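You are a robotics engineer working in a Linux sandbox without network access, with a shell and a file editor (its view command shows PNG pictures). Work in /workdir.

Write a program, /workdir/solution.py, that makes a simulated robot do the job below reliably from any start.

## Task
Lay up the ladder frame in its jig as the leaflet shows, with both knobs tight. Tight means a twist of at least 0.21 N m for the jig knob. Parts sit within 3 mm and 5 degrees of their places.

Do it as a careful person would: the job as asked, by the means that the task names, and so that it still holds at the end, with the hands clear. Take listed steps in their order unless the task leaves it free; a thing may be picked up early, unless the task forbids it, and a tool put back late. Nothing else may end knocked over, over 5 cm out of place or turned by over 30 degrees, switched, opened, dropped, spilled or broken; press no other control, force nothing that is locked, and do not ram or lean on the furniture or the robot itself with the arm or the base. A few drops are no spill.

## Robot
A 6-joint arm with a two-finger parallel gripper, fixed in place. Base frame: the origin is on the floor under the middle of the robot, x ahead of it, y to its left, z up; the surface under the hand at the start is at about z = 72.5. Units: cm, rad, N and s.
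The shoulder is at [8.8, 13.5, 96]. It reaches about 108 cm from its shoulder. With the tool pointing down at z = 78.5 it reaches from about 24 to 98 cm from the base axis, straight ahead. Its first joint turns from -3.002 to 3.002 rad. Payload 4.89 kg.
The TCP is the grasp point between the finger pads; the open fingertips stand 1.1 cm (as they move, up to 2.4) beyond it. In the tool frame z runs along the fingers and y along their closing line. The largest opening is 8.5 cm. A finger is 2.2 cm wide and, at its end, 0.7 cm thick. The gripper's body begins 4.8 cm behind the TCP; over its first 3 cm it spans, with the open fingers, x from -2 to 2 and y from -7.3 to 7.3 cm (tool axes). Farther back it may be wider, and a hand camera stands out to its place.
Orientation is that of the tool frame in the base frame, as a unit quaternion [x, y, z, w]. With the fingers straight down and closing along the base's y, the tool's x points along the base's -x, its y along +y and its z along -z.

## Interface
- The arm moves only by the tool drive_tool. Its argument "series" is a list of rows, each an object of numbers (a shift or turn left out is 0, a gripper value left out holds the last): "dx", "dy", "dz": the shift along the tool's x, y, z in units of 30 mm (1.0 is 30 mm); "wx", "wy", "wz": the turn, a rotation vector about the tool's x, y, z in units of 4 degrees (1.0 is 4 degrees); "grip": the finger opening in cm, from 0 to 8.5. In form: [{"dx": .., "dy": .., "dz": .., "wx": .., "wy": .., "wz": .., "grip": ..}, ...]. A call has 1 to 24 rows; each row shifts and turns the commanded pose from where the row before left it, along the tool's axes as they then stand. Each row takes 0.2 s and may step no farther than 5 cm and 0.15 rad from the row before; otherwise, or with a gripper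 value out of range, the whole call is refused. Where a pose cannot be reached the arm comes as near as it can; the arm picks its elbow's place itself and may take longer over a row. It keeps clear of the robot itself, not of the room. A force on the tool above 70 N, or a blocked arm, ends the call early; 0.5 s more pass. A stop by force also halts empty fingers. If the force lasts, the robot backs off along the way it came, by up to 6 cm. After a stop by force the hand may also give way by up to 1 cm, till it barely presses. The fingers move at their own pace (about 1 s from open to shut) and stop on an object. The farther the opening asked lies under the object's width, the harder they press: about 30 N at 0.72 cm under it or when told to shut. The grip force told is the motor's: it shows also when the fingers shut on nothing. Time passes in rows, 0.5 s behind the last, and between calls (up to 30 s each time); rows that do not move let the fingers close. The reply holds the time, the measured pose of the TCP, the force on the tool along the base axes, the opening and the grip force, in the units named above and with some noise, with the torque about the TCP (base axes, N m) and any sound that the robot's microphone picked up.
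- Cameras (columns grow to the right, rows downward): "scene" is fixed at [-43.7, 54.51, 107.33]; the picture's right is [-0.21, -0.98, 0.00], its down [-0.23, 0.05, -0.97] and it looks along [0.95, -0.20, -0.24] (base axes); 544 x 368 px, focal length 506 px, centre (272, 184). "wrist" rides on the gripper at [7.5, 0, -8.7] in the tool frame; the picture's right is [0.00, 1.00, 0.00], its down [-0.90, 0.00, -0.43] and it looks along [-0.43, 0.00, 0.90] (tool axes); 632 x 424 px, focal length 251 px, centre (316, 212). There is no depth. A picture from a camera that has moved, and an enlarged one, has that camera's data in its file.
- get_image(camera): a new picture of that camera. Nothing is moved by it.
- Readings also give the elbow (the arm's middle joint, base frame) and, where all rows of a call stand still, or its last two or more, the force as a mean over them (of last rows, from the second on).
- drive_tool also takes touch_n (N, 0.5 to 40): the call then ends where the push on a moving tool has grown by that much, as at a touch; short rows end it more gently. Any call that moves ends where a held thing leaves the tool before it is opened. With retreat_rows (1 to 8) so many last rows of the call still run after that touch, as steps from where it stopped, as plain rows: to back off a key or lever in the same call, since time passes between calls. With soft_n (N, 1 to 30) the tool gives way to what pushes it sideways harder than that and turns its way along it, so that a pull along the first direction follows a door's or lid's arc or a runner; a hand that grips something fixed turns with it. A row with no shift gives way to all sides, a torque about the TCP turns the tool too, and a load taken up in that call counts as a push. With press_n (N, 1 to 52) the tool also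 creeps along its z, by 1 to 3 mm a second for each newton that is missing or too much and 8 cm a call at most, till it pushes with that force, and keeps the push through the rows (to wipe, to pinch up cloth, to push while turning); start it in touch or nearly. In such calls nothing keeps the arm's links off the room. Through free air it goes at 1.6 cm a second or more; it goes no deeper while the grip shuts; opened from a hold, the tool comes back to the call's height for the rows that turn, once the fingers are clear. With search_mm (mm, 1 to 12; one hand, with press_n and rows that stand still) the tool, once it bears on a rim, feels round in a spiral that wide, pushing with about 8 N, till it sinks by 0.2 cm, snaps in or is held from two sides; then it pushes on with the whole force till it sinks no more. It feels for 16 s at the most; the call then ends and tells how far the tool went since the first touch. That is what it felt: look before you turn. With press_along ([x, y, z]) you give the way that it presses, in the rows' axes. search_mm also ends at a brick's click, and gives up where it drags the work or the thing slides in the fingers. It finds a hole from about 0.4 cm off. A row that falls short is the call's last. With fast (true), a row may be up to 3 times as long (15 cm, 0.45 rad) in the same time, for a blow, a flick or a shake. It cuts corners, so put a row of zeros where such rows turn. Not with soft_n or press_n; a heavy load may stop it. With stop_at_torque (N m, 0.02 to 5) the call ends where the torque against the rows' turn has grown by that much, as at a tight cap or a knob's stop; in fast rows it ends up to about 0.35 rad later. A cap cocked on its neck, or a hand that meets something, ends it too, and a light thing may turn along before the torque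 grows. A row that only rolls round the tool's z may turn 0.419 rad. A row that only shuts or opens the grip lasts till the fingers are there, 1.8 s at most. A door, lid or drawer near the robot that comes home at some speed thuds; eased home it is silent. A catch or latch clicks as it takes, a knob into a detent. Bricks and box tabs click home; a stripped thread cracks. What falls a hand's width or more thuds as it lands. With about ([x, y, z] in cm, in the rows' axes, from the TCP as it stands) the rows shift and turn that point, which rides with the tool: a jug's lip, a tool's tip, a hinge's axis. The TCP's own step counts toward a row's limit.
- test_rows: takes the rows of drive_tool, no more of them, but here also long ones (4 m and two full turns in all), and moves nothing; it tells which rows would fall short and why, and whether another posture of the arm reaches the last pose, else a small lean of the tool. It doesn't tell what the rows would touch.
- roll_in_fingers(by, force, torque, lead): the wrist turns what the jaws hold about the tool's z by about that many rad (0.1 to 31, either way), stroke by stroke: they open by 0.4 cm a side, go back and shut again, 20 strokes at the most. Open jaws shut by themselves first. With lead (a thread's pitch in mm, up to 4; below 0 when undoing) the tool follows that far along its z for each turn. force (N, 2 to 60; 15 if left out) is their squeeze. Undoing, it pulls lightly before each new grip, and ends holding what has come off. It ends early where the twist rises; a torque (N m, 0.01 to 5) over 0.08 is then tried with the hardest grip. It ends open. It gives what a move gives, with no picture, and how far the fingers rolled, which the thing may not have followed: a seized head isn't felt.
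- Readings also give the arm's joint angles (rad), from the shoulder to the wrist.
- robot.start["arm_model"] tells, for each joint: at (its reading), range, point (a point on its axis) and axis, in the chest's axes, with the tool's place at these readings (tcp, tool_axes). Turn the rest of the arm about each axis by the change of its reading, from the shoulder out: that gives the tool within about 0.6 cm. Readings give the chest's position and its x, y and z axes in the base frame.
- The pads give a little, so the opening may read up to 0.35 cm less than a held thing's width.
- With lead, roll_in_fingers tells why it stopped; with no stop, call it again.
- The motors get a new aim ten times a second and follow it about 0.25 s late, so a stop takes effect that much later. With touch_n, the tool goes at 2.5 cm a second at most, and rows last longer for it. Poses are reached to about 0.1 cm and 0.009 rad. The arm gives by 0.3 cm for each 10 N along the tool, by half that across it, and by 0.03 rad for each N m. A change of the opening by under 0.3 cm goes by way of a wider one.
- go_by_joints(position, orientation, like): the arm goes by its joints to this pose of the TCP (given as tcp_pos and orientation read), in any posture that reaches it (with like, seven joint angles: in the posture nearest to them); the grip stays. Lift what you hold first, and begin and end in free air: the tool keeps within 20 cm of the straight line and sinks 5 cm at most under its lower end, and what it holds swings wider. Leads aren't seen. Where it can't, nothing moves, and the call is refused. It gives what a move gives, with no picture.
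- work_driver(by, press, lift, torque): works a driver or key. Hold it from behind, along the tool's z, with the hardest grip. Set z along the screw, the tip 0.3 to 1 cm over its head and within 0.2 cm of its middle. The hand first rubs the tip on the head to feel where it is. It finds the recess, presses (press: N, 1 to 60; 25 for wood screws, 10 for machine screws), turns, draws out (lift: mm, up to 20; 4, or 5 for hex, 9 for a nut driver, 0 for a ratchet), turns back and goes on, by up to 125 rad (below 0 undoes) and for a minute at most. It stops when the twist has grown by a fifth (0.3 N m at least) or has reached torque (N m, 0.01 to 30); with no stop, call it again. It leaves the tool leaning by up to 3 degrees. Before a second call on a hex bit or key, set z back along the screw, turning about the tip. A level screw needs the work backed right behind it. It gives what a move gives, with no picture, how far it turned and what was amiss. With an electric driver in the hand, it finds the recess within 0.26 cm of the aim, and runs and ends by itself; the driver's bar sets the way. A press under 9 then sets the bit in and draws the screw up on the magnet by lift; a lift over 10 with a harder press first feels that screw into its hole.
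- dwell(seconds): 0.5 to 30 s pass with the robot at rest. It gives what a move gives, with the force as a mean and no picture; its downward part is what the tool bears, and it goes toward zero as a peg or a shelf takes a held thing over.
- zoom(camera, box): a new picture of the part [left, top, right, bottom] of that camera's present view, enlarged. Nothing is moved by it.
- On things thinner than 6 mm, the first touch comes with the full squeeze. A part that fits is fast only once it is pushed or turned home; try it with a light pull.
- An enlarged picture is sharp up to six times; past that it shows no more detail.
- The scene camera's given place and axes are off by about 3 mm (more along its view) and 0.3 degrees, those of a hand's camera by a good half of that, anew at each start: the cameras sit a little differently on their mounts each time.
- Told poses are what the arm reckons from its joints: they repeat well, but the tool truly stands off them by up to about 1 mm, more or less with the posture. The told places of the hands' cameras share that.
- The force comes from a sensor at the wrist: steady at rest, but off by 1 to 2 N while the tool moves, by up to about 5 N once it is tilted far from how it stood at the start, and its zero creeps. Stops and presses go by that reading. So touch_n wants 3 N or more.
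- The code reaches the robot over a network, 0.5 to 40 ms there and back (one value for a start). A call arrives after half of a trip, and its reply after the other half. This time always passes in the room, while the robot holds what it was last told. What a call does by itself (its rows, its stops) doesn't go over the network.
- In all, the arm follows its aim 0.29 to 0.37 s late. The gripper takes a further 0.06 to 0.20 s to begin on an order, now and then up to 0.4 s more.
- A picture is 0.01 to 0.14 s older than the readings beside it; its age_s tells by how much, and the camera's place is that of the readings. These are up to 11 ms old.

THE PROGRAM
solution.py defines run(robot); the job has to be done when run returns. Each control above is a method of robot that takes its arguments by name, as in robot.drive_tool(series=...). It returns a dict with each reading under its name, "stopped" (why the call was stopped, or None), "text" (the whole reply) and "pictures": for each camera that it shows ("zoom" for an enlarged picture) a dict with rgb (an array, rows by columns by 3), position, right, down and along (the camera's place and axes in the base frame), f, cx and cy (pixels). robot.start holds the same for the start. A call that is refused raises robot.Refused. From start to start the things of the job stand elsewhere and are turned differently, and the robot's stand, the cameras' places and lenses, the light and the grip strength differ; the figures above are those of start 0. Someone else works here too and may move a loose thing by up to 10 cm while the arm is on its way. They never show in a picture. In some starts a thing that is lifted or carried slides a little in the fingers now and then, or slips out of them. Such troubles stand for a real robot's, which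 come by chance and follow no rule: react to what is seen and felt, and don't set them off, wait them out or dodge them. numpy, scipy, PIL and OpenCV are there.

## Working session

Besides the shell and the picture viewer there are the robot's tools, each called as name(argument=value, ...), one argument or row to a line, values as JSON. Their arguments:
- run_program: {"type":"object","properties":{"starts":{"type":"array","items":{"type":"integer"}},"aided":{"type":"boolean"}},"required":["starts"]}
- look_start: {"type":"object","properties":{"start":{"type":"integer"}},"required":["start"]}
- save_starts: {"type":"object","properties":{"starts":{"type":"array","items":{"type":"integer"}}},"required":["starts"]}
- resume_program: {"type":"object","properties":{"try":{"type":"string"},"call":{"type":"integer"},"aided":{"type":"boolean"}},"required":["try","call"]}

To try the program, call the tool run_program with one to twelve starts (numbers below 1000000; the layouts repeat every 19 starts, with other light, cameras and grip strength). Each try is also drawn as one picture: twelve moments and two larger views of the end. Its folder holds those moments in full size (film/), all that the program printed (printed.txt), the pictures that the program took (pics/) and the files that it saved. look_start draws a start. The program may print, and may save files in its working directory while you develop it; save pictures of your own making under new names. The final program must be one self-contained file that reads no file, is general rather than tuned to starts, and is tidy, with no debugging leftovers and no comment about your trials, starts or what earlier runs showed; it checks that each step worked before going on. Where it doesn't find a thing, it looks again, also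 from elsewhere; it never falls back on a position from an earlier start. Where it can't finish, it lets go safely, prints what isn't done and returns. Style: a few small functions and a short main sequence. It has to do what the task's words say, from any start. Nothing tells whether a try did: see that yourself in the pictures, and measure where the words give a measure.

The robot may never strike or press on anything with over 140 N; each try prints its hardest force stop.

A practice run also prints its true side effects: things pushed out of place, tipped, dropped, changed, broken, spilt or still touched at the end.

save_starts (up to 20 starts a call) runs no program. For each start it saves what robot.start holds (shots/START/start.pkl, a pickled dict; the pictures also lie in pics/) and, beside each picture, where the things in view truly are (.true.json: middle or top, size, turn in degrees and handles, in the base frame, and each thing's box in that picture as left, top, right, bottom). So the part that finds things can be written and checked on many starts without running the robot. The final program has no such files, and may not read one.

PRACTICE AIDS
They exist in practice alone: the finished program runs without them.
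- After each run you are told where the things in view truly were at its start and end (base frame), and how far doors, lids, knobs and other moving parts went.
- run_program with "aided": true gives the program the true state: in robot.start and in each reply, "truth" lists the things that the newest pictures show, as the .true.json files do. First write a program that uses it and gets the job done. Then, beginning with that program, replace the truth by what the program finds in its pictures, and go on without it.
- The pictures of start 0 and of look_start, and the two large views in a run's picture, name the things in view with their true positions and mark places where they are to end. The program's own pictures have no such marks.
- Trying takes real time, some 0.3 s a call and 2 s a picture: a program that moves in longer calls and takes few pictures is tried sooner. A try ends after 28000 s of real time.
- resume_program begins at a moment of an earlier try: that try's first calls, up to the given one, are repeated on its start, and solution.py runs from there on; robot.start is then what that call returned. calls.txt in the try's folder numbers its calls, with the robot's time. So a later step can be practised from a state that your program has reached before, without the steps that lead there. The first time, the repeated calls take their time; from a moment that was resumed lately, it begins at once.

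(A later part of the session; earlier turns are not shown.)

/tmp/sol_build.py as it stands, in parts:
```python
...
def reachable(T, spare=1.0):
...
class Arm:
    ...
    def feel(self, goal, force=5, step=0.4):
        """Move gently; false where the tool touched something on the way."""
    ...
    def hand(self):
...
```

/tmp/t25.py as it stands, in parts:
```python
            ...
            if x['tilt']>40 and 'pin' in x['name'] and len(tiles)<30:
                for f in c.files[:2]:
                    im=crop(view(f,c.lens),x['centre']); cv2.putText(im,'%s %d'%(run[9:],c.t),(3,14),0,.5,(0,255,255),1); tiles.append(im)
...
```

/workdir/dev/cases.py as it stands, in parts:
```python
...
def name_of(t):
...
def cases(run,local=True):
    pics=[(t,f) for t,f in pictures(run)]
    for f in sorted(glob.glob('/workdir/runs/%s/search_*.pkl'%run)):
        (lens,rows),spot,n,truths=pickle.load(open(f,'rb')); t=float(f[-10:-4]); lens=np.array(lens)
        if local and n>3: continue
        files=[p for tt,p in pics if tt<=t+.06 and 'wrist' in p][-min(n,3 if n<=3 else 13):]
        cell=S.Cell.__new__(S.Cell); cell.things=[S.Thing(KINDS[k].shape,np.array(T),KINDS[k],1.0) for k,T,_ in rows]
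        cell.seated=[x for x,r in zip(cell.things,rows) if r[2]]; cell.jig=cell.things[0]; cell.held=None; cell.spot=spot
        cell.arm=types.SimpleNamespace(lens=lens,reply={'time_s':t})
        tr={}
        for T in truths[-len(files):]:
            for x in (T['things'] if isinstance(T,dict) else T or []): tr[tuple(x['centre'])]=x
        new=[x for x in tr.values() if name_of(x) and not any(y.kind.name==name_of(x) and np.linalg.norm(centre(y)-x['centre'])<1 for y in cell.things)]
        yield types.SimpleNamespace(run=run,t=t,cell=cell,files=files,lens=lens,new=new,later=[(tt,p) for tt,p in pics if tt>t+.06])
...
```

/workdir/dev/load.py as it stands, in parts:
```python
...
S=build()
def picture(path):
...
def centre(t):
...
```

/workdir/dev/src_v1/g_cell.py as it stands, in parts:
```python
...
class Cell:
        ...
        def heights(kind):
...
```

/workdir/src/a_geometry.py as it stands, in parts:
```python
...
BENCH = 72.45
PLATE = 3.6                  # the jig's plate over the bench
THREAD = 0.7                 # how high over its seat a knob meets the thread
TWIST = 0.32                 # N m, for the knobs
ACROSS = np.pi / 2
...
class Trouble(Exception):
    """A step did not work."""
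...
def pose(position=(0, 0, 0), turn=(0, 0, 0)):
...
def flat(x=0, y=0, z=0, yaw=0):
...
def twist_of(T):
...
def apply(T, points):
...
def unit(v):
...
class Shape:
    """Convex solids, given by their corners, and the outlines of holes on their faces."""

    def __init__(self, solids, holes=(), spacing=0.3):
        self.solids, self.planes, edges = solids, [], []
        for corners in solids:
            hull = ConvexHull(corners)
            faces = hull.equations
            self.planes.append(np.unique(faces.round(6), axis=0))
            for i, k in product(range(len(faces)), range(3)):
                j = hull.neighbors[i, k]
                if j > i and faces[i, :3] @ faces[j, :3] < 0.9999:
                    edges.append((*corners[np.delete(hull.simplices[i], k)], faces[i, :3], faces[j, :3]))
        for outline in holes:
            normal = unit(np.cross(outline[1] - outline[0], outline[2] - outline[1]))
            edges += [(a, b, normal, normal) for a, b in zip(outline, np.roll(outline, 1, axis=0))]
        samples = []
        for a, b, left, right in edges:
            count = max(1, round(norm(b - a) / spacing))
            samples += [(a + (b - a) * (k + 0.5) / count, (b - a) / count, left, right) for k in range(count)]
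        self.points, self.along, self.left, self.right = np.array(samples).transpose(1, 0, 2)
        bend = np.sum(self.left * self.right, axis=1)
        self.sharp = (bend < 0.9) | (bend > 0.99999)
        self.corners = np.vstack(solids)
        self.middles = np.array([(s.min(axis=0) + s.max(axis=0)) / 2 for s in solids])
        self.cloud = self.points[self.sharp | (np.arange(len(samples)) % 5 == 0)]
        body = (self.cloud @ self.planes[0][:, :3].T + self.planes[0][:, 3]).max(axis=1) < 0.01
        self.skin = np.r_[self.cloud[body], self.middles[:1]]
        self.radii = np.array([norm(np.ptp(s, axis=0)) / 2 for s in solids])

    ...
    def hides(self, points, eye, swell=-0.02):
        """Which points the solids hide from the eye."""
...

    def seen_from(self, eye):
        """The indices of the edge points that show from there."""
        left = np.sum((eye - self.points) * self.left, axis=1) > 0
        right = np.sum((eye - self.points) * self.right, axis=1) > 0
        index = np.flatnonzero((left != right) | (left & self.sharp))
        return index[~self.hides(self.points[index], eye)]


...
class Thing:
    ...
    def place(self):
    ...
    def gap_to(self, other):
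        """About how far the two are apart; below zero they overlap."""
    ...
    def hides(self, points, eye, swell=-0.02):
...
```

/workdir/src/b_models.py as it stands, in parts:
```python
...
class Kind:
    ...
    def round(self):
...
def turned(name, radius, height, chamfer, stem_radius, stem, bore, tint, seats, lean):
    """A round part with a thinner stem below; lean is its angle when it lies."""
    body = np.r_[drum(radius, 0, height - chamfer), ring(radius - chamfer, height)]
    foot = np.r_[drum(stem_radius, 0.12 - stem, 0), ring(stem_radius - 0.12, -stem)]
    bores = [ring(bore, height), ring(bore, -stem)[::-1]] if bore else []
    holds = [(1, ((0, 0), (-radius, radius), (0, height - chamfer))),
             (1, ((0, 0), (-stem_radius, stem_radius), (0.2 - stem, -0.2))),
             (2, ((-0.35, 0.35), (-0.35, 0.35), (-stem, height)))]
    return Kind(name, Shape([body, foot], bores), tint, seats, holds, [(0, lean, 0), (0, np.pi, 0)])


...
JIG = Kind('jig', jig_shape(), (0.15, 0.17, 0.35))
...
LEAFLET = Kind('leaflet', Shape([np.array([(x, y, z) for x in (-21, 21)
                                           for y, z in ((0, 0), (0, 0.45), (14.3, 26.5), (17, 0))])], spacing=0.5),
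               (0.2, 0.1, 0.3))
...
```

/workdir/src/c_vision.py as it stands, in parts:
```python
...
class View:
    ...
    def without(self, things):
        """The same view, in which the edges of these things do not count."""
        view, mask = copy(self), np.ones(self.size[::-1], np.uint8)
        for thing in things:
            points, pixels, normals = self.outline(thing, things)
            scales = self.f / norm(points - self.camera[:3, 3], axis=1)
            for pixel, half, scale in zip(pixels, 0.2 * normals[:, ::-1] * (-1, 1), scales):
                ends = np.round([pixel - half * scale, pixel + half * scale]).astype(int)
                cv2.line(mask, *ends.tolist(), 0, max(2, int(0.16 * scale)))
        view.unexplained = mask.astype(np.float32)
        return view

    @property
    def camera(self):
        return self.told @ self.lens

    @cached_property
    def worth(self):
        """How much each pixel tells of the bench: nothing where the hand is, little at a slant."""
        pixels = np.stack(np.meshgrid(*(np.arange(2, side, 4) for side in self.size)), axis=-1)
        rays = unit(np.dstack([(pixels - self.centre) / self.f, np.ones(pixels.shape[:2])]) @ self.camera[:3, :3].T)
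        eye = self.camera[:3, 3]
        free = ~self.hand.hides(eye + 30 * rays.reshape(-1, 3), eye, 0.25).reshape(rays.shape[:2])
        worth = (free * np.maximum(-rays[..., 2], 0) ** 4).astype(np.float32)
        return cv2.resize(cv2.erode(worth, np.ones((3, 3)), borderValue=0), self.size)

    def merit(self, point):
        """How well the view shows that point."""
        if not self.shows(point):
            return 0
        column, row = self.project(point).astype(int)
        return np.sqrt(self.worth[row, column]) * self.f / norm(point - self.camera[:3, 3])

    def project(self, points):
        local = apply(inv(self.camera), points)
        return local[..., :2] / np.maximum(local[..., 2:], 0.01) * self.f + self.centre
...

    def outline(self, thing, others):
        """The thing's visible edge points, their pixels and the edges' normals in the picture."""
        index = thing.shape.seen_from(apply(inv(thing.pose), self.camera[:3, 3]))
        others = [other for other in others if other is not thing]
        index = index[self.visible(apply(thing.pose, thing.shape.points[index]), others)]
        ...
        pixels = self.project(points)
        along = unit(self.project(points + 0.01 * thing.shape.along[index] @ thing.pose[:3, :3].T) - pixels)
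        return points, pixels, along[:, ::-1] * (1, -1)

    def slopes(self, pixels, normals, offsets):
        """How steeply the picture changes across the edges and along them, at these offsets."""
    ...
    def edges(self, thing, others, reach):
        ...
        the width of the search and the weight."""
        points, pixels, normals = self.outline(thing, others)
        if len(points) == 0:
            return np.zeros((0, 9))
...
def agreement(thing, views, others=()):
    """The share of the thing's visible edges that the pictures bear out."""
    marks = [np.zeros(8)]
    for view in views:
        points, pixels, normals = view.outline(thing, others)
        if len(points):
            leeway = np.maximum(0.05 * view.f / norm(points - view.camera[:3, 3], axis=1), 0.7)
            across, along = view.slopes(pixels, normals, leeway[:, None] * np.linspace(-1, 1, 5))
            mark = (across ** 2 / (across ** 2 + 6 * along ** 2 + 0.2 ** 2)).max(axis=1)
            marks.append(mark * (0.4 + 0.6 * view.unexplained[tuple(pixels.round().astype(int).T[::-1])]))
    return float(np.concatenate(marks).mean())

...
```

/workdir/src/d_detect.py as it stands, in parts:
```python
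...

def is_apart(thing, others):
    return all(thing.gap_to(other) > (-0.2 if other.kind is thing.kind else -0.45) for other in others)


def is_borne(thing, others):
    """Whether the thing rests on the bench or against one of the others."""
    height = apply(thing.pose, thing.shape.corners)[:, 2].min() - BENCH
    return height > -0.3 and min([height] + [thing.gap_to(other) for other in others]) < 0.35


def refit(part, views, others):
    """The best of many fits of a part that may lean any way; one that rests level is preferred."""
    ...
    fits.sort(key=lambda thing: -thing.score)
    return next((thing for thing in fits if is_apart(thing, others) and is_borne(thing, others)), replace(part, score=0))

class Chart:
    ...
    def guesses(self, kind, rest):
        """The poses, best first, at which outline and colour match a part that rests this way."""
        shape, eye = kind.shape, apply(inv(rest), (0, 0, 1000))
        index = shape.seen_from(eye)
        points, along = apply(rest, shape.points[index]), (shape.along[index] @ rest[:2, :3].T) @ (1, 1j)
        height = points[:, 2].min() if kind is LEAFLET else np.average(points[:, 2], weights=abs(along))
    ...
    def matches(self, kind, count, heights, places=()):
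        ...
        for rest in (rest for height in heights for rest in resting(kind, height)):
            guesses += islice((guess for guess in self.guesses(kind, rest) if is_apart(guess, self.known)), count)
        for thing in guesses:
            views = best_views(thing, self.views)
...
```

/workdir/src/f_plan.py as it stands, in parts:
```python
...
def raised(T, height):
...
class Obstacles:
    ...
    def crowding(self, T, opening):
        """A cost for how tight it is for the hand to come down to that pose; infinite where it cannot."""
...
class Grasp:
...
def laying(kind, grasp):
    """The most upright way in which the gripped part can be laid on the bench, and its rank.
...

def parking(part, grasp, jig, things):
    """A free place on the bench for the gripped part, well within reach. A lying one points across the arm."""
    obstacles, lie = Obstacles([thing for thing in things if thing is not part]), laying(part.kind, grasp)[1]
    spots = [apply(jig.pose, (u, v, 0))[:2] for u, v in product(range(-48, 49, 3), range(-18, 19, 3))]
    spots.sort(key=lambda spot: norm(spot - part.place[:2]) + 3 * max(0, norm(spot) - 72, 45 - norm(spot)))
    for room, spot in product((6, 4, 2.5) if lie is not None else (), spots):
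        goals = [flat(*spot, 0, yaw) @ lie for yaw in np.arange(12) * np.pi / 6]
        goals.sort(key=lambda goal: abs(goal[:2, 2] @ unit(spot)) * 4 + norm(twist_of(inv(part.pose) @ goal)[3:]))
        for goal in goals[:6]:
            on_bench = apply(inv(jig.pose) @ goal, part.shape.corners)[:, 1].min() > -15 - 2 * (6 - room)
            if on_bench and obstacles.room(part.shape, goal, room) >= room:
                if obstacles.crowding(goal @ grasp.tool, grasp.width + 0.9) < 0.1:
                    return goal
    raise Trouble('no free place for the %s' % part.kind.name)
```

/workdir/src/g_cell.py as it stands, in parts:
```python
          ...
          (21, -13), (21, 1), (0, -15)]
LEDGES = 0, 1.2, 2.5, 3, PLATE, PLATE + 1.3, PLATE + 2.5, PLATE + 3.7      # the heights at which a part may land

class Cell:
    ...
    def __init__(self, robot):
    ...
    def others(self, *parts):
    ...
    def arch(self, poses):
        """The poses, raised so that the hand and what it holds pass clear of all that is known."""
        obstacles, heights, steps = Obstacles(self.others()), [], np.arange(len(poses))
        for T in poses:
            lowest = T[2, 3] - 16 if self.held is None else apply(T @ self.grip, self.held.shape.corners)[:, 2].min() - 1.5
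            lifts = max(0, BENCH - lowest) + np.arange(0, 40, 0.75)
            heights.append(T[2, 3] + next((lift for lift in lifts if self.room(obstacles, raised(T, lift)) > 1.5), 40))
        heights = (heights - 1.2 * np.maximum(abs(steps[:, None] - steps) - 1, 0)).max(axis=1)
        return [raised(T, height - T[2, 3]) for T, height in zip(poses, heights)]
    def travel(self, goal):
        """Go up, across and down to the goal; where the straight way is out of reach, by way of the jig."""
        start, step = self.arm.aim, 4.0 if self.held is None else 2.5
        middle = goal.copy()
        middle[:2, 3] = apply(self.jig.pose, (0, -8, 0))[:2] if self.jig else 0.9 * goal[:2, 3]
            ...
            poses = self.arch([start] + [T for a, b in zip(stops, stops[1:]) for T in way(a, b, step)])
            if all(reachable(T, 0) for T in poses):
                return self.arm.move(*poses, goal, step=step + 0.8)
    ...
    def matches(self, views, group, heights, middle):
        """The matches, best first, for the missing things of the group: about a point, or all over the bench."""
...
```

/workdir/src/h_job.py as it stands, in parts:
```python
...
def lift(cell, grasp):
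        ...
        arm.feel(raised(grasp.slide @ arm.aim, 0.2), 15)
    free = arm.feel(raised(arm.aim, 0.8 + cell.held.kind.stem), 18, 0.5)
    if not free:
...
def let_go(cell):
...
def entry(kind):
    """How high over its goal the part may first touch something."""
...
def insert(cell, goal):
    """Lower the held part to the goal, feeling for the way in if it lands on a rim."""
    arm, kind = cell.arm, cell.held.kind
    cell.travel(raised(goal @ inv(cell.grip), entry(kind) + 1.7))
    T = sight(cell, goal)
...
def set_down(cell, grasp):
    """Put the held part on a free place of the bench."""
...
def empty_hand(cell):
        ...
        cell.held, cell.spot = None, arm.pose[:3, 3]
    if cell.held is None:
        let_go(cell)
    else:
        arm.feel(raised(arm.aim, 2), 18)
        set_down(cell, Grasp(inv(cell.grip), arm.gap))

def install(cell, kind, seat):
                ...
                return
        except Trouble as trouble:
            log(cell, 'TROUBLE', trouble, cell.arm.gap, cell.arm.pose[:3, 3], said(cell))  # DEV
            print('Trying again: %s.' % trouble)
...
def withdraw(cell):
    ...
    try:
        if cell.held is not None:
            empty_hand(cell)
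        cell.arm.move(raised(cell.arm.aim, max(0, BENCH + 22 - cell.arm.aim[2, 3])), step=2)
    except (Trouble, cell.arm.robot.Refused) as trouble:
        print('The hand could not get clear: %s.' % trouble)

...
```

View /tmp/m.png

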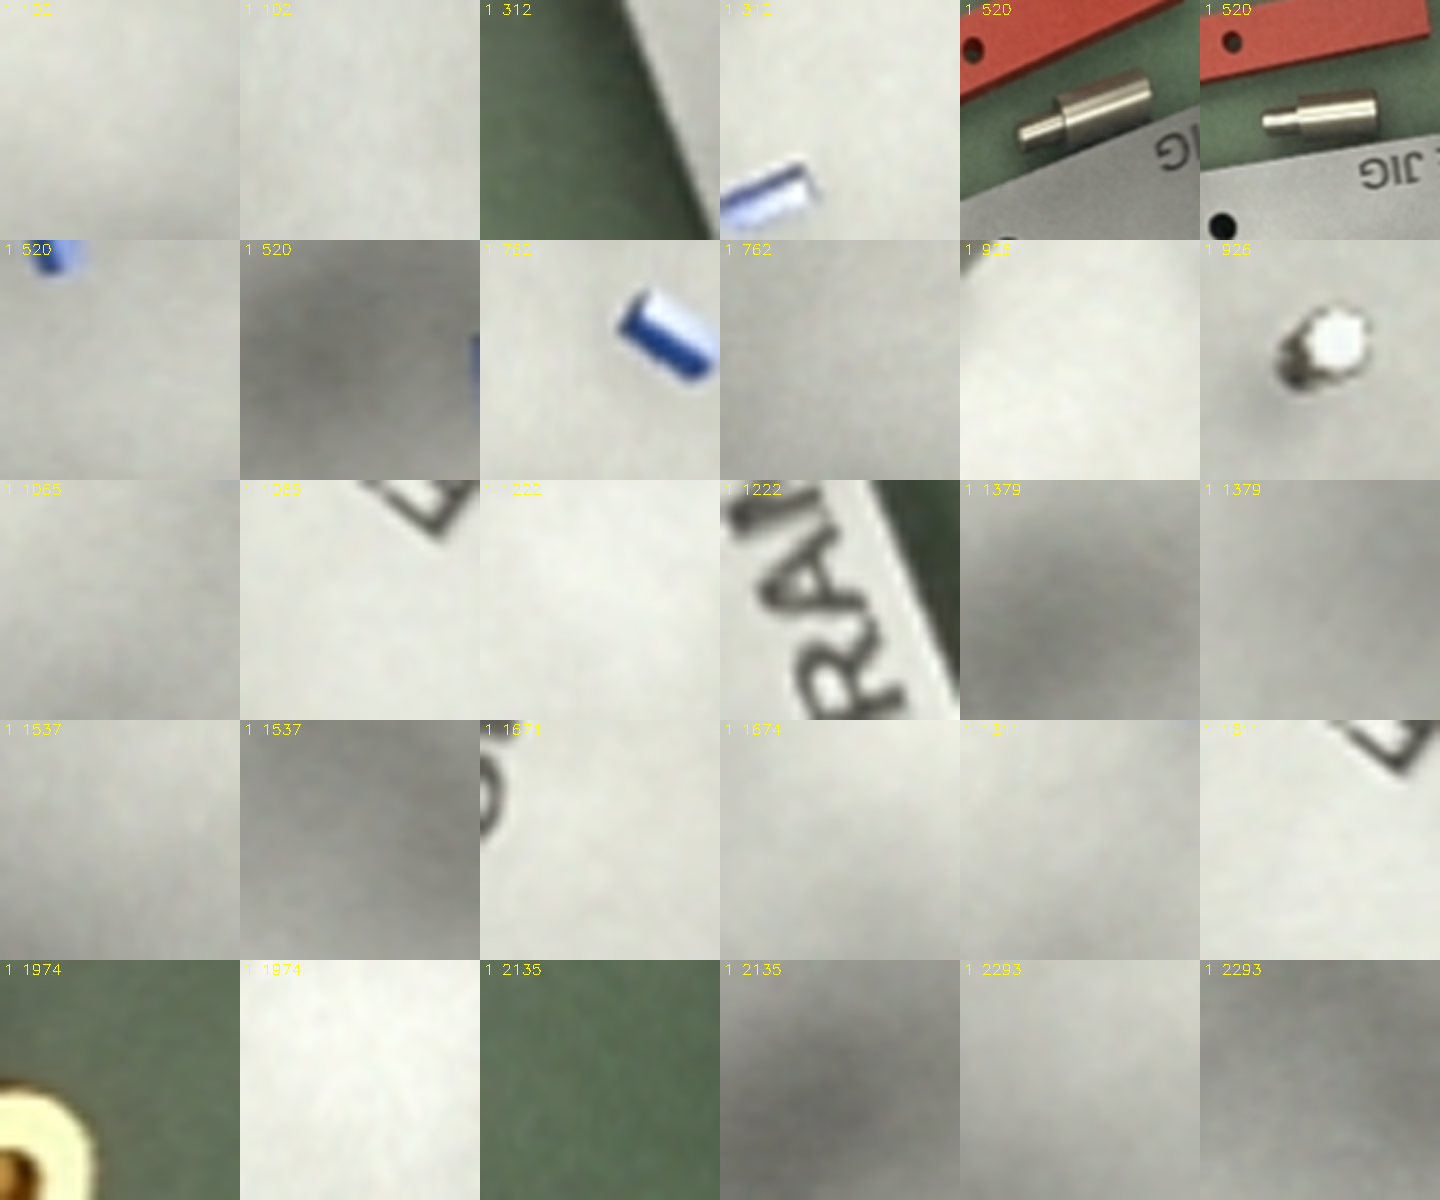

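```bash
cd /workdir && sed -i "s/new=\[x for x in tr.values() if name_of(x) and/new=[x for x in tr.values() if name_of(x) and x['centre'][2]>70 and/" dev/cases.py && sed -i 's/c.files\[:2\]/c.files/; s/print(run.*$/pass/' /tmp/t25.py && python /tmp/t25.py
```

```text
(no output)
```

View /tmp/m.png

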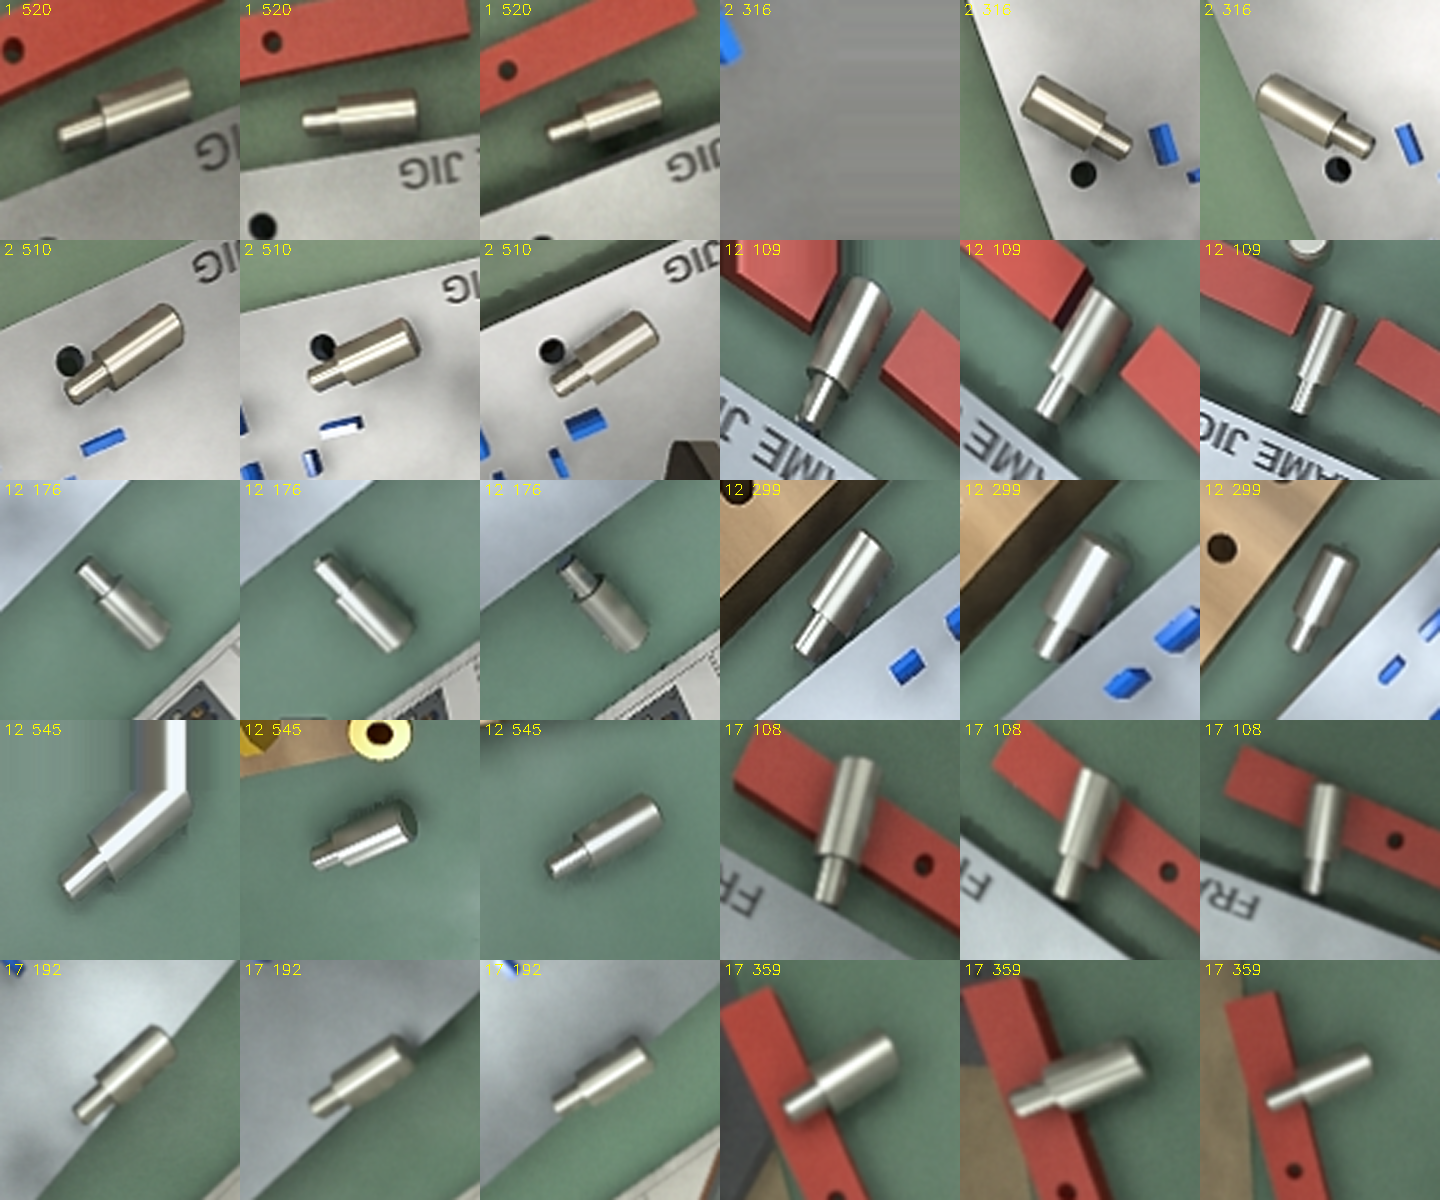

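```bash
cd /workdir && python - <<'E'
def sub(p,*pairs):
    s=open(p).read()
    for a,b in zip(pairs[::2],pairs[1::2]):
        assert s.count(a)==1,(p,a,s.count(a)); s=s.replace(a,b)
    open(p,'w').write(s)
sub('src/a_geometry.py',
"PLATE = 3.6                  # the jig's plate over the bench\n","PLATE = 3.6                  # the jig's plate over the bench\nFRONT = -24                  # the bench's front edge, in the jig's frame\n",
'''    def __init__(self, solids, holes=(), spacing=0.3):''','''    def __init__(self, solids, holes=(), spacing=0.3, shiny=False):''',
'''        self.corners = np.vstack(solids)
''','''        self.streaks = shiny & (np.arange(len(samples)) % 4 == 0)
        self.corners = np.vstack(solids)
''',
'''    def seen_from(self, eye):
        """The indices of the edge points that show from there."""''','''    def seen_from(self, eye, streaks=False):
        """The indices of the edge points that show from there. Shiny round faces show streaks along their axis."""''',
"(left & self.sharp))","(left & (self.sharp | streaks & self.streaks)))")
sub('src/b_models.py',"Shape([body, foot], bores), tint","Shape([body, foot], bores, shiny=name != 'knob'), tint")
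sub('src/c_vision.py',
'''            points, pixels, normals = self.outline(thing, things)
            scales = self.f / norm(points - self.camera[:3, 3], axis=1)
''','''            points, pixels, normals, _ = self.outline(thing, things, True)
            scales = self.f / norm(points - self.camera[:3, 3], axis=1)
            if thing.kind is LEAFLET:
                grid = np.stack(np.meshgrid(*(np.arange(4, side, 8) for side in self.size)), axis=-1)
                covered = thing.hides(self.camera[:3, 3] + 150 * self.rays(grid).reshape(-1, 3), self.camera[:3, 3])
                mask &= cv2.resize(np.uint8(~covered).reshape(grid.shape[:2]), self.size)
''',
'''        pixels = np.stack(np.meshgrid(*(np.arange(2, side, 4) for side in self.size)), axis=-1)
        rays = unit(np.dstack([(pixels - self.centre) / self.f, np.ones(pixels.shape[:2])]) @ self.camera[:3, :3].T)
        eye = self.camera[:3, 3]
        free = ~self.hand.hides(eye + 30 * rays.reshape(-1, 3), eye, 0.25).reshape(rays.shape[:2])
        worth = (free * np.maximum(-rays[..., 2], 0) ** 4).astype(np.float32)
        return cv2.resize(cv2.erode(worth, np.ones((3, 3)), borderValue=0), self.size)
''','''        worth = (self.free_of(self.hand, 0.25) * np.maximum(-self.rays[..., 2], 0) ** 4).astype(np.float32)
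        return cv2.resize(cv2.erode(worth, np.ones((3, 3)), borderValue=0), self.size)
''',
'''                grid = np.stack(np.meshgrid(*(np.arange(4, side, 8) for side in self.size)), axis=-1)
                covered = thing.hides(self.camera[:3, 3] + 150 * self.rays(grid).reshape(-1, 3), self.camera[:3, 3])
                mask &= cv2.resize(np.uint8(~covered).reshape(grid.shape[:2]), self.size)
''','''                mask &= cv2.resize(np.uint8(self.free_of(thing, 0)), self.size)
''',
'''    @cached_property
    def worth(self):''','''    @cached_property
    def rays(self):
        """The directions of every fourth pixel."""
        pixels = np.stack(np.meshgrid(*(np.arange(2, side, 4) for side in self.size)), axis=-1)
        return unit(np.dstack([(pixels - self.centre) / self.f, np.ones(pixels.shape[:2])]) @ self.camera[:3, :3].T)

    def free_of(self, thing, swell):
        eye = self.camera[:3, 3]
        return ~thing.hides(eye + 150 * self.rays.reshape(-1, 3), eye, swell).reshape(self.rays.shape[:2])

    @cached_property
    def worth(self):''',
'''    def outline(self, thing, others):
        """The thing's visible edge points, their pixels and the edges' normals in the picture."""
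        index = thing.shape.seen_from(apply(inv(thing.pose), self.camera[:3, 3]))''',
'''    def outline(self, thing, others, streaks=False):
        """The thing's visible edge points, their pixels, and the edges' normals and lengths in the picture."""
        index = thing.shape.seen_from(apply(inv(thing.pose), self.camera[:3, 3]), streaks)''',
'''        along = unit(self.project(points + 0.01 * thing.shape.along[index] @ thing.pose[:3, :3].T) - pixels)
        return points, pixels, along[:, ::-1] * (1, -1)''','''        along = self.project(points + thing.shape.along[index] @ thing.pose[:3, :3].T) - pixels
        return points, pixels, unit(along)[:, ::-1] * (1, -1), norm(along, axis=1)''',
"        points, pixels, normals = self.outline(thing, others)\n        if len(points) == 0","        points, pixels, normals, _ = self.outline(thing, others)\n        if len(points) == 0",
'''    marks = [np.zeros(8)]
    for view in views:
        points, pixels, normals = view.outline(thing, others)
        if len(points):
            leeway = np.maximum(0.05 * view.f / norm(points - view.camera[:3, 3], axis=1), 0.7)
            across, along = view.slopes(pixels, normals, leeway[:, None] * np.linspace(-1, 1, 5))
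            mark = (across ** 2 / (across ** 2 + 6 * along ** 2 + 0.2 ** 2)).max(axis=1)
            marks.append(mark * (0.4 + 0.6 * view.unexplained[tuple(pixels.round().astype(int).T[::-1])]))
    return float(np.concatenate(marks).mean())''','''    found, length = 0.0, 2.0
    for view in views:
        points, pixels, normals, lengths = view.outline(thing, others, True)
        if len(points):
            scale = view.f / norm(points - view.camera[:3, 3], axis=1)
            across, along = view.slopes(pixels, normals, np.maximum(0.05 * scale, 0.7)[:, None] * np.linspace(-1, 1, 5))
            marks = (across ** 2 / (across ** 2 + 6 * along ** 2 + 0.2 ** 2)).max(axis=1)
            marks *= 0.4 + 0.6 * view.unexplained[tuple(pixels.round().astype(int).T[::-1])]
            found, length = found + marks @ (lengths / scale), length + np.sum(lengths / scale)
    return float(found / length)''')
sub('src/d_detect.py',
'''def is_apart(thing, others):
    return all(thing.gap_to(other) > (-0.2 if other.kind is thing.kind else -0.45) for other in others)


def is_borne(thing, others):
    """Whether the thing rests on the bench or against one of the others."""
    height = apply(thing.pose, thing.shape.corners)[:, 2].min() - BENCH
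    return height > -0.3 and min([height] + [thing.gap_to(other) for other in others]) < 0.35
''','''def is_apart(thing, others):
    return all(thing.gap_to(other) > (-0.2 if other.kind is thing.kind else -0.45) for other in others)


def is_borne(thing, others, play):
    """Whether the thing is over the bench, and rests on it or against one of the others."""
    height = apply(thing.pose, thing.shape.corners)[:, 2].min() - BENCH
    if height < -play or any(other.kind is JIG and apply(inv(other.pose), thing.place)[1] < FRONT - 2 for other in others):
        return False
    return height < play or any(thing.gap_to(other) < play for other in others if other.kind is not LEAFLET)
''',
"if is_apart(thing, others) and is_borne(thing, others)), replace(part, score=0))","if is_apart(thing, others) and is_borne(thing, others, 0.35)), replace(part, score=0))",
"        index = shape.seen_from(eye)\n","        index = shape.seen_from(eye, True)\n",
"            guesses += islice((guess for guess in self.guesses(kind, rest) if is_apart(guess, self.known)), count)",
"            guesses += islice((guess for guess in self.guesses(kind, rest)\n                               if is_borne(guess, self.known, 0.7) and is_apart(guess, self.known)), count)",
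"[:40]:","[:60]:")
sub('src/g_cell.py',
'''            lowest = T[2, 3] - 16 if self.held is None else apply(T @ self.grip, self.held.shape.corners)[:, 2].min() - 1.5
            lifts = max(0, BENCH - lowest) + np.arange(0, 40, 0.75)
            heights.append(T[2, 3] + next((lift for lift in lifts if self.room(obstacles, raised(T, lift)) > 1.5), 40))
''','''            if self.held is None:
                least = max(0, BENCH + 16 - T[2, 3])
            else:
                corners = apply(T, np.r_[apply(self.grip, self.held.shape.corners), self.arm.hand().shape.corners])
                least = BENCH + CLEAR - corners[:, 2].min()
            lifts = least + np.arange(0, 40, 0.5)
            heights.append(T[2, 3] + next((lift for lift in lifts if self.room(obstacles, raised(T, lift)) > CLEAR), 40))
        heights[0], heights[-1] = max(heights[0], poses[0][2, 3]), max(heights[-1], poses[-1][2, 3])
''',
'''"""The poses, raised so that the hand and what it holds pass clear of all that is known."""''','''"""The poses, at heights at which the hand passes clear of all that is known. What it holds is kept low."""''',
"LEDGES = 0,","CLEAR = 1.2\nLEDGES = 0,",
"else 2.5\n","else 1.8\n",
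"if all(reachable(T, 0) for T in poses):","if all(reachable(T, 0) for T in poses[3:]):")
sub('src/h_job.py',
"raised(arm.aim, 0.8 + cell.held.kind.stem), 18, 0.5)","raised(arm.aim, 1.2), 18, 0.5)",
"entry(kind) + 1.7))","entry(kind) + 1.4))",
'''    if cell.held is None:
        let_go(cell)
    else:
        arm.feel(raised(arm.aim, 2), 18)
        set_down(cell, Grasp(inv(cell.grip), arm.gap))''','''    if cell.held is not None:
        arm.feel(raised(arm.aim, 1.2), 18)
        set_down(cell, Grasp(inv(cell.grip), arm.gap))
    elif arm.pose[2, 3] < BENCH + 12:
        let_go(cell)''',
"        except Trouble as trouble:\n            log","        except (Trouble, cell.arm.robot.Refused) as trouble:\n            log")
s=open('src/f_plan.py').read()
s=s[:s.index('def parking')]+'''def parking(part, grasp, jig, things):
    """Another, free place on the bench for the gripped part, well within reach. A lying one points across the arm."""
    obstacles, lie = Obstacles([thing for thing in things if thing is not part]), laying(part.kind, grasp)[1]
    spots = [apply(jig.pose, (u, v, 0))[:2] for u, v in product(range(-48, 49, 3), range(-18, 19, 3))]
    options = [(0.2 * norm(spot - part.place[:2]) + 2 * max(0, norm(spot) - 70, 45 - norm(spot)) - 5 * room, room, spot)
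               for room, spot in product((6, 4, 2.5, 1.5), spots) if lie is not None and norm(spot - part.place[:2]) > 4]
    for _, room, spot in sorted(options, key=lambda option: option[0]):
        goals = [flat(*spot, 0, yaw) @ lie for yaw in np.arange(12) * np.pi / 6]
        goals.sort(key=lambda goal: abs(goal[:2, 2] @ unit(spot)) * 4 + norm(twist_of(inv(part.pose) @ goal)[3:]))
        for goal in goals[:8]:
            on_bench = apply(inv(jig.pose) @ goal, part.shape.corners)[:, 1].min() > FRONT + 2 + room
            if on_bench and obstacles.room(part.shape, goal, room) >= room:
                if obstacles.crowding(goal @ grasp.tool, grasp.width + 0.9) < 0.1:
                    return goal
    raise Trouble('no free place for the %s' % part.kind.name)
'''
open('src/f_plan.py','w').write(s)
E
cat > /tmp/t26.py <<'E'
"""local searches offline: rank of the true match"""
import sys,time; sys.path.insert(0,'/workdir/dev')
from cases import *
os.chdir('/tmp')
for run in sys.argv[1:]:
    seen=0
    for c in cases(run):
        if not c.new:
            seen+=1
            if seen>3: continue
        V=[view(f,c.lens) for f in c.files]; t=time.time(); cell=c.cell
        for group in S.GROUPS:
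            m=cell.matches(V,group,S.LEDGES,cell.spot); out=[]; kept=[]
            for x in m:
                if len(kept)<5 and S.is_apart(x,cell.things+[y for y in kept if y.kind is x.kind]):
                    kept.append(x); d=min([np.linalg.norm(centre(x)-n['centre']) for n in c.new if name_of(n)==x.kind.name]+[99])
                    out.append('%.2f%s'%(x.score,'*(%.1f)'%d if d<3 else '%s'%S.apply(np.linalg.inv(cell.jig.pose),x.place).round().astype(int)))
            if m: print(run[4:],c.t,[(name_of(n),n['tilt']) for n in c.new],' '.join(out),'%.0fs'%(time.time()-t),flush=True)
E
export OMP_NUM_THREADS=1 OPENBLAS_NUM_THREADS=1; (python /tmp/t26.py 016_start1 016_start2 016_start12 > /tmp/o1.txt 2>&1 &  python /tmp/t26.py 016_start17 > /tmp/o2.txt 2>&1; wait); cat /tmp/o1.txt /tmp/o2.txt
```

```text
start1 102.9 [] 0.43[  0 -11   1] 0.42[ -3 -11   1] 0.33[  5 -12  -3] 0.32[ -8 -14  -1] 0.31[ 17 -21   3] 5s
start1 312.7 [('pin', 0)] 0.51*(0.1) 0.38[  3 -10   1] 0.34[  7 -14  -3] 0.31[  6 -12   1] 0.26*(2.0) 5s
start1 520.4 [('pin', 90)] 0.71*(0.1) 0.45[  8 -14   0] 0.31[  3 -10   4] 0.31[38 -6  3] 0.31[ -3 -11   1] 5s
start1 762.5 [] 0.38[  2 -11   1] 0.32[ -9 -11   3] 0.30[ -4 -14  -3] 0.29[40 -7  0] 0.28[ 12 -12   5] 5s
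start1 926.7 [] 0.44[ -1 -11   1] 0.43[  1 -11   1] 0.41[  3 -12  -3] 0.36[ -5 -14  -3] 0.36[ -4 -14   0] 5s
start2 101.1 [] 0.42[ -2 -11   1] 0.38[  0 -12   1] 0.33[  1 -13  -3] 0.32[ 16 -22  -3] 0.28[ -3 -11   2] 5s
start2 316.5 [('pin', 90)] 0.79*(0.1) 0.62[ 2 26 -3] 0.61[ 21 -13  -2] 0.51[-9 25 -3] 0.48[-24  25  -3] 5s
start2 510.4 [('pin', 90)] 0.80*(0.1) 0.39[ -3 -11   1] 0.34[ -3 -12  -3] 0.29[  2 -10   1] 0.28[  1 -14  -3] 6s
start2 689.5 [] 0.51[-9 29 -3] 0.43[-8 29 -3] 0.37[ 6 35  0] 0.33[ 3 36 -2] 0.33[10 36 -2] 4s
start2 715.4 [] 0.62[ 5 29 -3] 0.42[10 31 -3] 0.37[-2 36  0] 0.29[10 12  1] 0.24[10 30 -2] 3s
start12 109.7 [('pin', 90)] 0.74*(0.1) 0.48[  0 -15   0] 0.43[  3 -11   1] 0.37[ -6 -12   1] 0.33[ -9 -14  -1] 5s
start12 176.3 [('pin', 90)] 0.67*(0.2) 0.46[ 5 14  0] 0.40[ -2 -10   1] 0.37[-10  -7   1] 0.27[ -5 -13  -1] 5s
start12 299.1 [('pin', 90)] 0.65*(0.3) 0.46*(2.6) 0.42[ -1 -11   1] 0.30[  6 -13  -1] 0.29[  5 -12   4] 5s
start12 545.6 [('pin', 90)] 0.74*(0.1) 0.31[ 33 -19   0] 0.31[22 -1  0] 0.24[21  5 -1] 0.22[ 24 -22   0] 4s
start17 108.3 [('pin', 89)] 0.64*(0.2) 0.49*(1.8) 0.38[  2 -11   1] 0.33[-12 -14  -3] 0.32[ -2 -12  -3] 5s
start17 192.0 [('pin', 90)] 0.68*(0.1) 0.32[ 1 12 -3] 0.28[-3 -9  4] 0.22[ -6 -13   3] 0.22[-18   5   2] 5s
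start17 359.7 [('pin', 103), ('clamp', 0)] 0.86*(0.1) 0.57[ 23 -19  -4] 0.52[ 18 -20  -2] 0.49[ 18 -19  -1] 0.44[  5 -23  -4] 4s
start17 359.7 [('pin', 103), ('clamp', 0)] 0.65*(0.6) 0.43[ -3 -11   1] 0.38[ 17 -22  -3] 0.35[ 36 -21   0] 0.33[ -6 -14   0] 9s
start17 464.9 [('pin', 103)] 0.51*(0.7) 0.42[  1 -11   1] 0.40[ -2 -11   1] 0.34[ -9 -14  -3] 0.31[ 13 -12   1] 5s
start17 503.9 [('pin', 103)] 0.51*(0.8) 0.44[  1 -12   1] 0.32[ -7 -14  -1] 0.31[ 35 -21   0] 0.30[ -1 -12   2] 5s
start17 657.9 [('pin', 90)] 0.68*(0.1) 0.30[10 12 -3] 0.29[ -5 -13  -3] 0.26[18 -7  2] 0.25[12 -7  1] 5s
start17 734.2 [('rail', 0)] 0.92*(0.0) 0.62[-28   5   1] 0.40*(2.5) 0.35[-25   4  -1] 0.29*(2.6) 7s
start17 797.5 [('rail', 12)] 0.60[-17   2   1] 0.52[-17   2   3] 0.47[-17   2   4] 0.42[-35  -1  -1] 0.38[-21 -24  -4] 6s
```

```bash
cd /workdir && ls && ls src dev runs | head -120 && wc -l src/* && cat dev/make.sh
```

```text
dev
pics
runs
shots
solution.py
src
start0
dev:
base.py
calib.pkl
cases.py
collect.py
found0.pkl
found1.pkl
found10.pkl
found11.pkl
found12.pkl
found13.pkl
found14.pkl
found15.pkl
found16.pkl
found17.pkl
found18.pkl
found2.pkl
found3.pkl
found4.pkl
found5.pkl
found6.pkl
found7.pkl
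found8.pkl
found9.pkl
load.py
make.sh
mont.py
picat.py
resume.py
shapefit.py
src
src_v1
tools.py
x_dev.py
x_drop.py

runs:
002_start0
003_start0
004_start0
005_start0
006_start0
007_start0
008_start1
008_start4
009_start0
009_start1
009_start2
009_start3
009_start4
009_start5
009_start6
009_start7
009_start8
009_start9
010_start10
010_start11
010_start12
010_start13
010_start14
010_start15
010_start16
010_start17
010_start18
011_start1
012_start1
013_start1
014_start1
015_start0
015_start10
015_start4
015_start6
015_start8
015_start9
016_start1
016_start12
016_start17
016_start2

src:
a_geometry.py
b_models.py
c_vision.py
d_detect.py
e_arm.py
f_plan.py
g_cell.py
h_job.py
z_probe.txt
  158 src/a_geometry.py
  129 src/b_models.py
  176 src/c_vision.py
  144 src/d_detect.py
  102 src/e_arm.py
  185 src/f_plan.py
  166 src/g_cell.py
  284 src/h_job.py
   61 src/z_probe.txt
 1405 total
#!/bin/sh
# dev build keeps the DEV lines; "final" strips them; "drop SEED KINDS" adds deliberate drops
cd /workdir
if [ "$1" = final ]; then cat src/[a-y]_*.py | grep -v '# DEV$' | sed 's/^          cell.explore()/        cell.explore()/' | cat -s | python -c "
import sys,re
s=sys.stdin.read(); s=re.sub(r'\n\n(?=(def |class |@|# ---))',r'\n\n\n',s); s=re.sub(r'(# -{20,}.*)\n\n\n',r'\1\n\n',s); sys.stdout.write(s)" > solution.py
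elif [ "$1" = drop ]; then (cat src/[a-y]_*.py dev/x_dev.py; echo "SEED = $2; DROP_KINDS = '$3'.split(',')"; cat dev/x_drop.py) > solution.py
else cat src/[a-y]_*.py dev/x_dev.py > solution.py; fi
python -c "import ast;ast.parse(open('solution.py').read())" && wc -l solution.py
```

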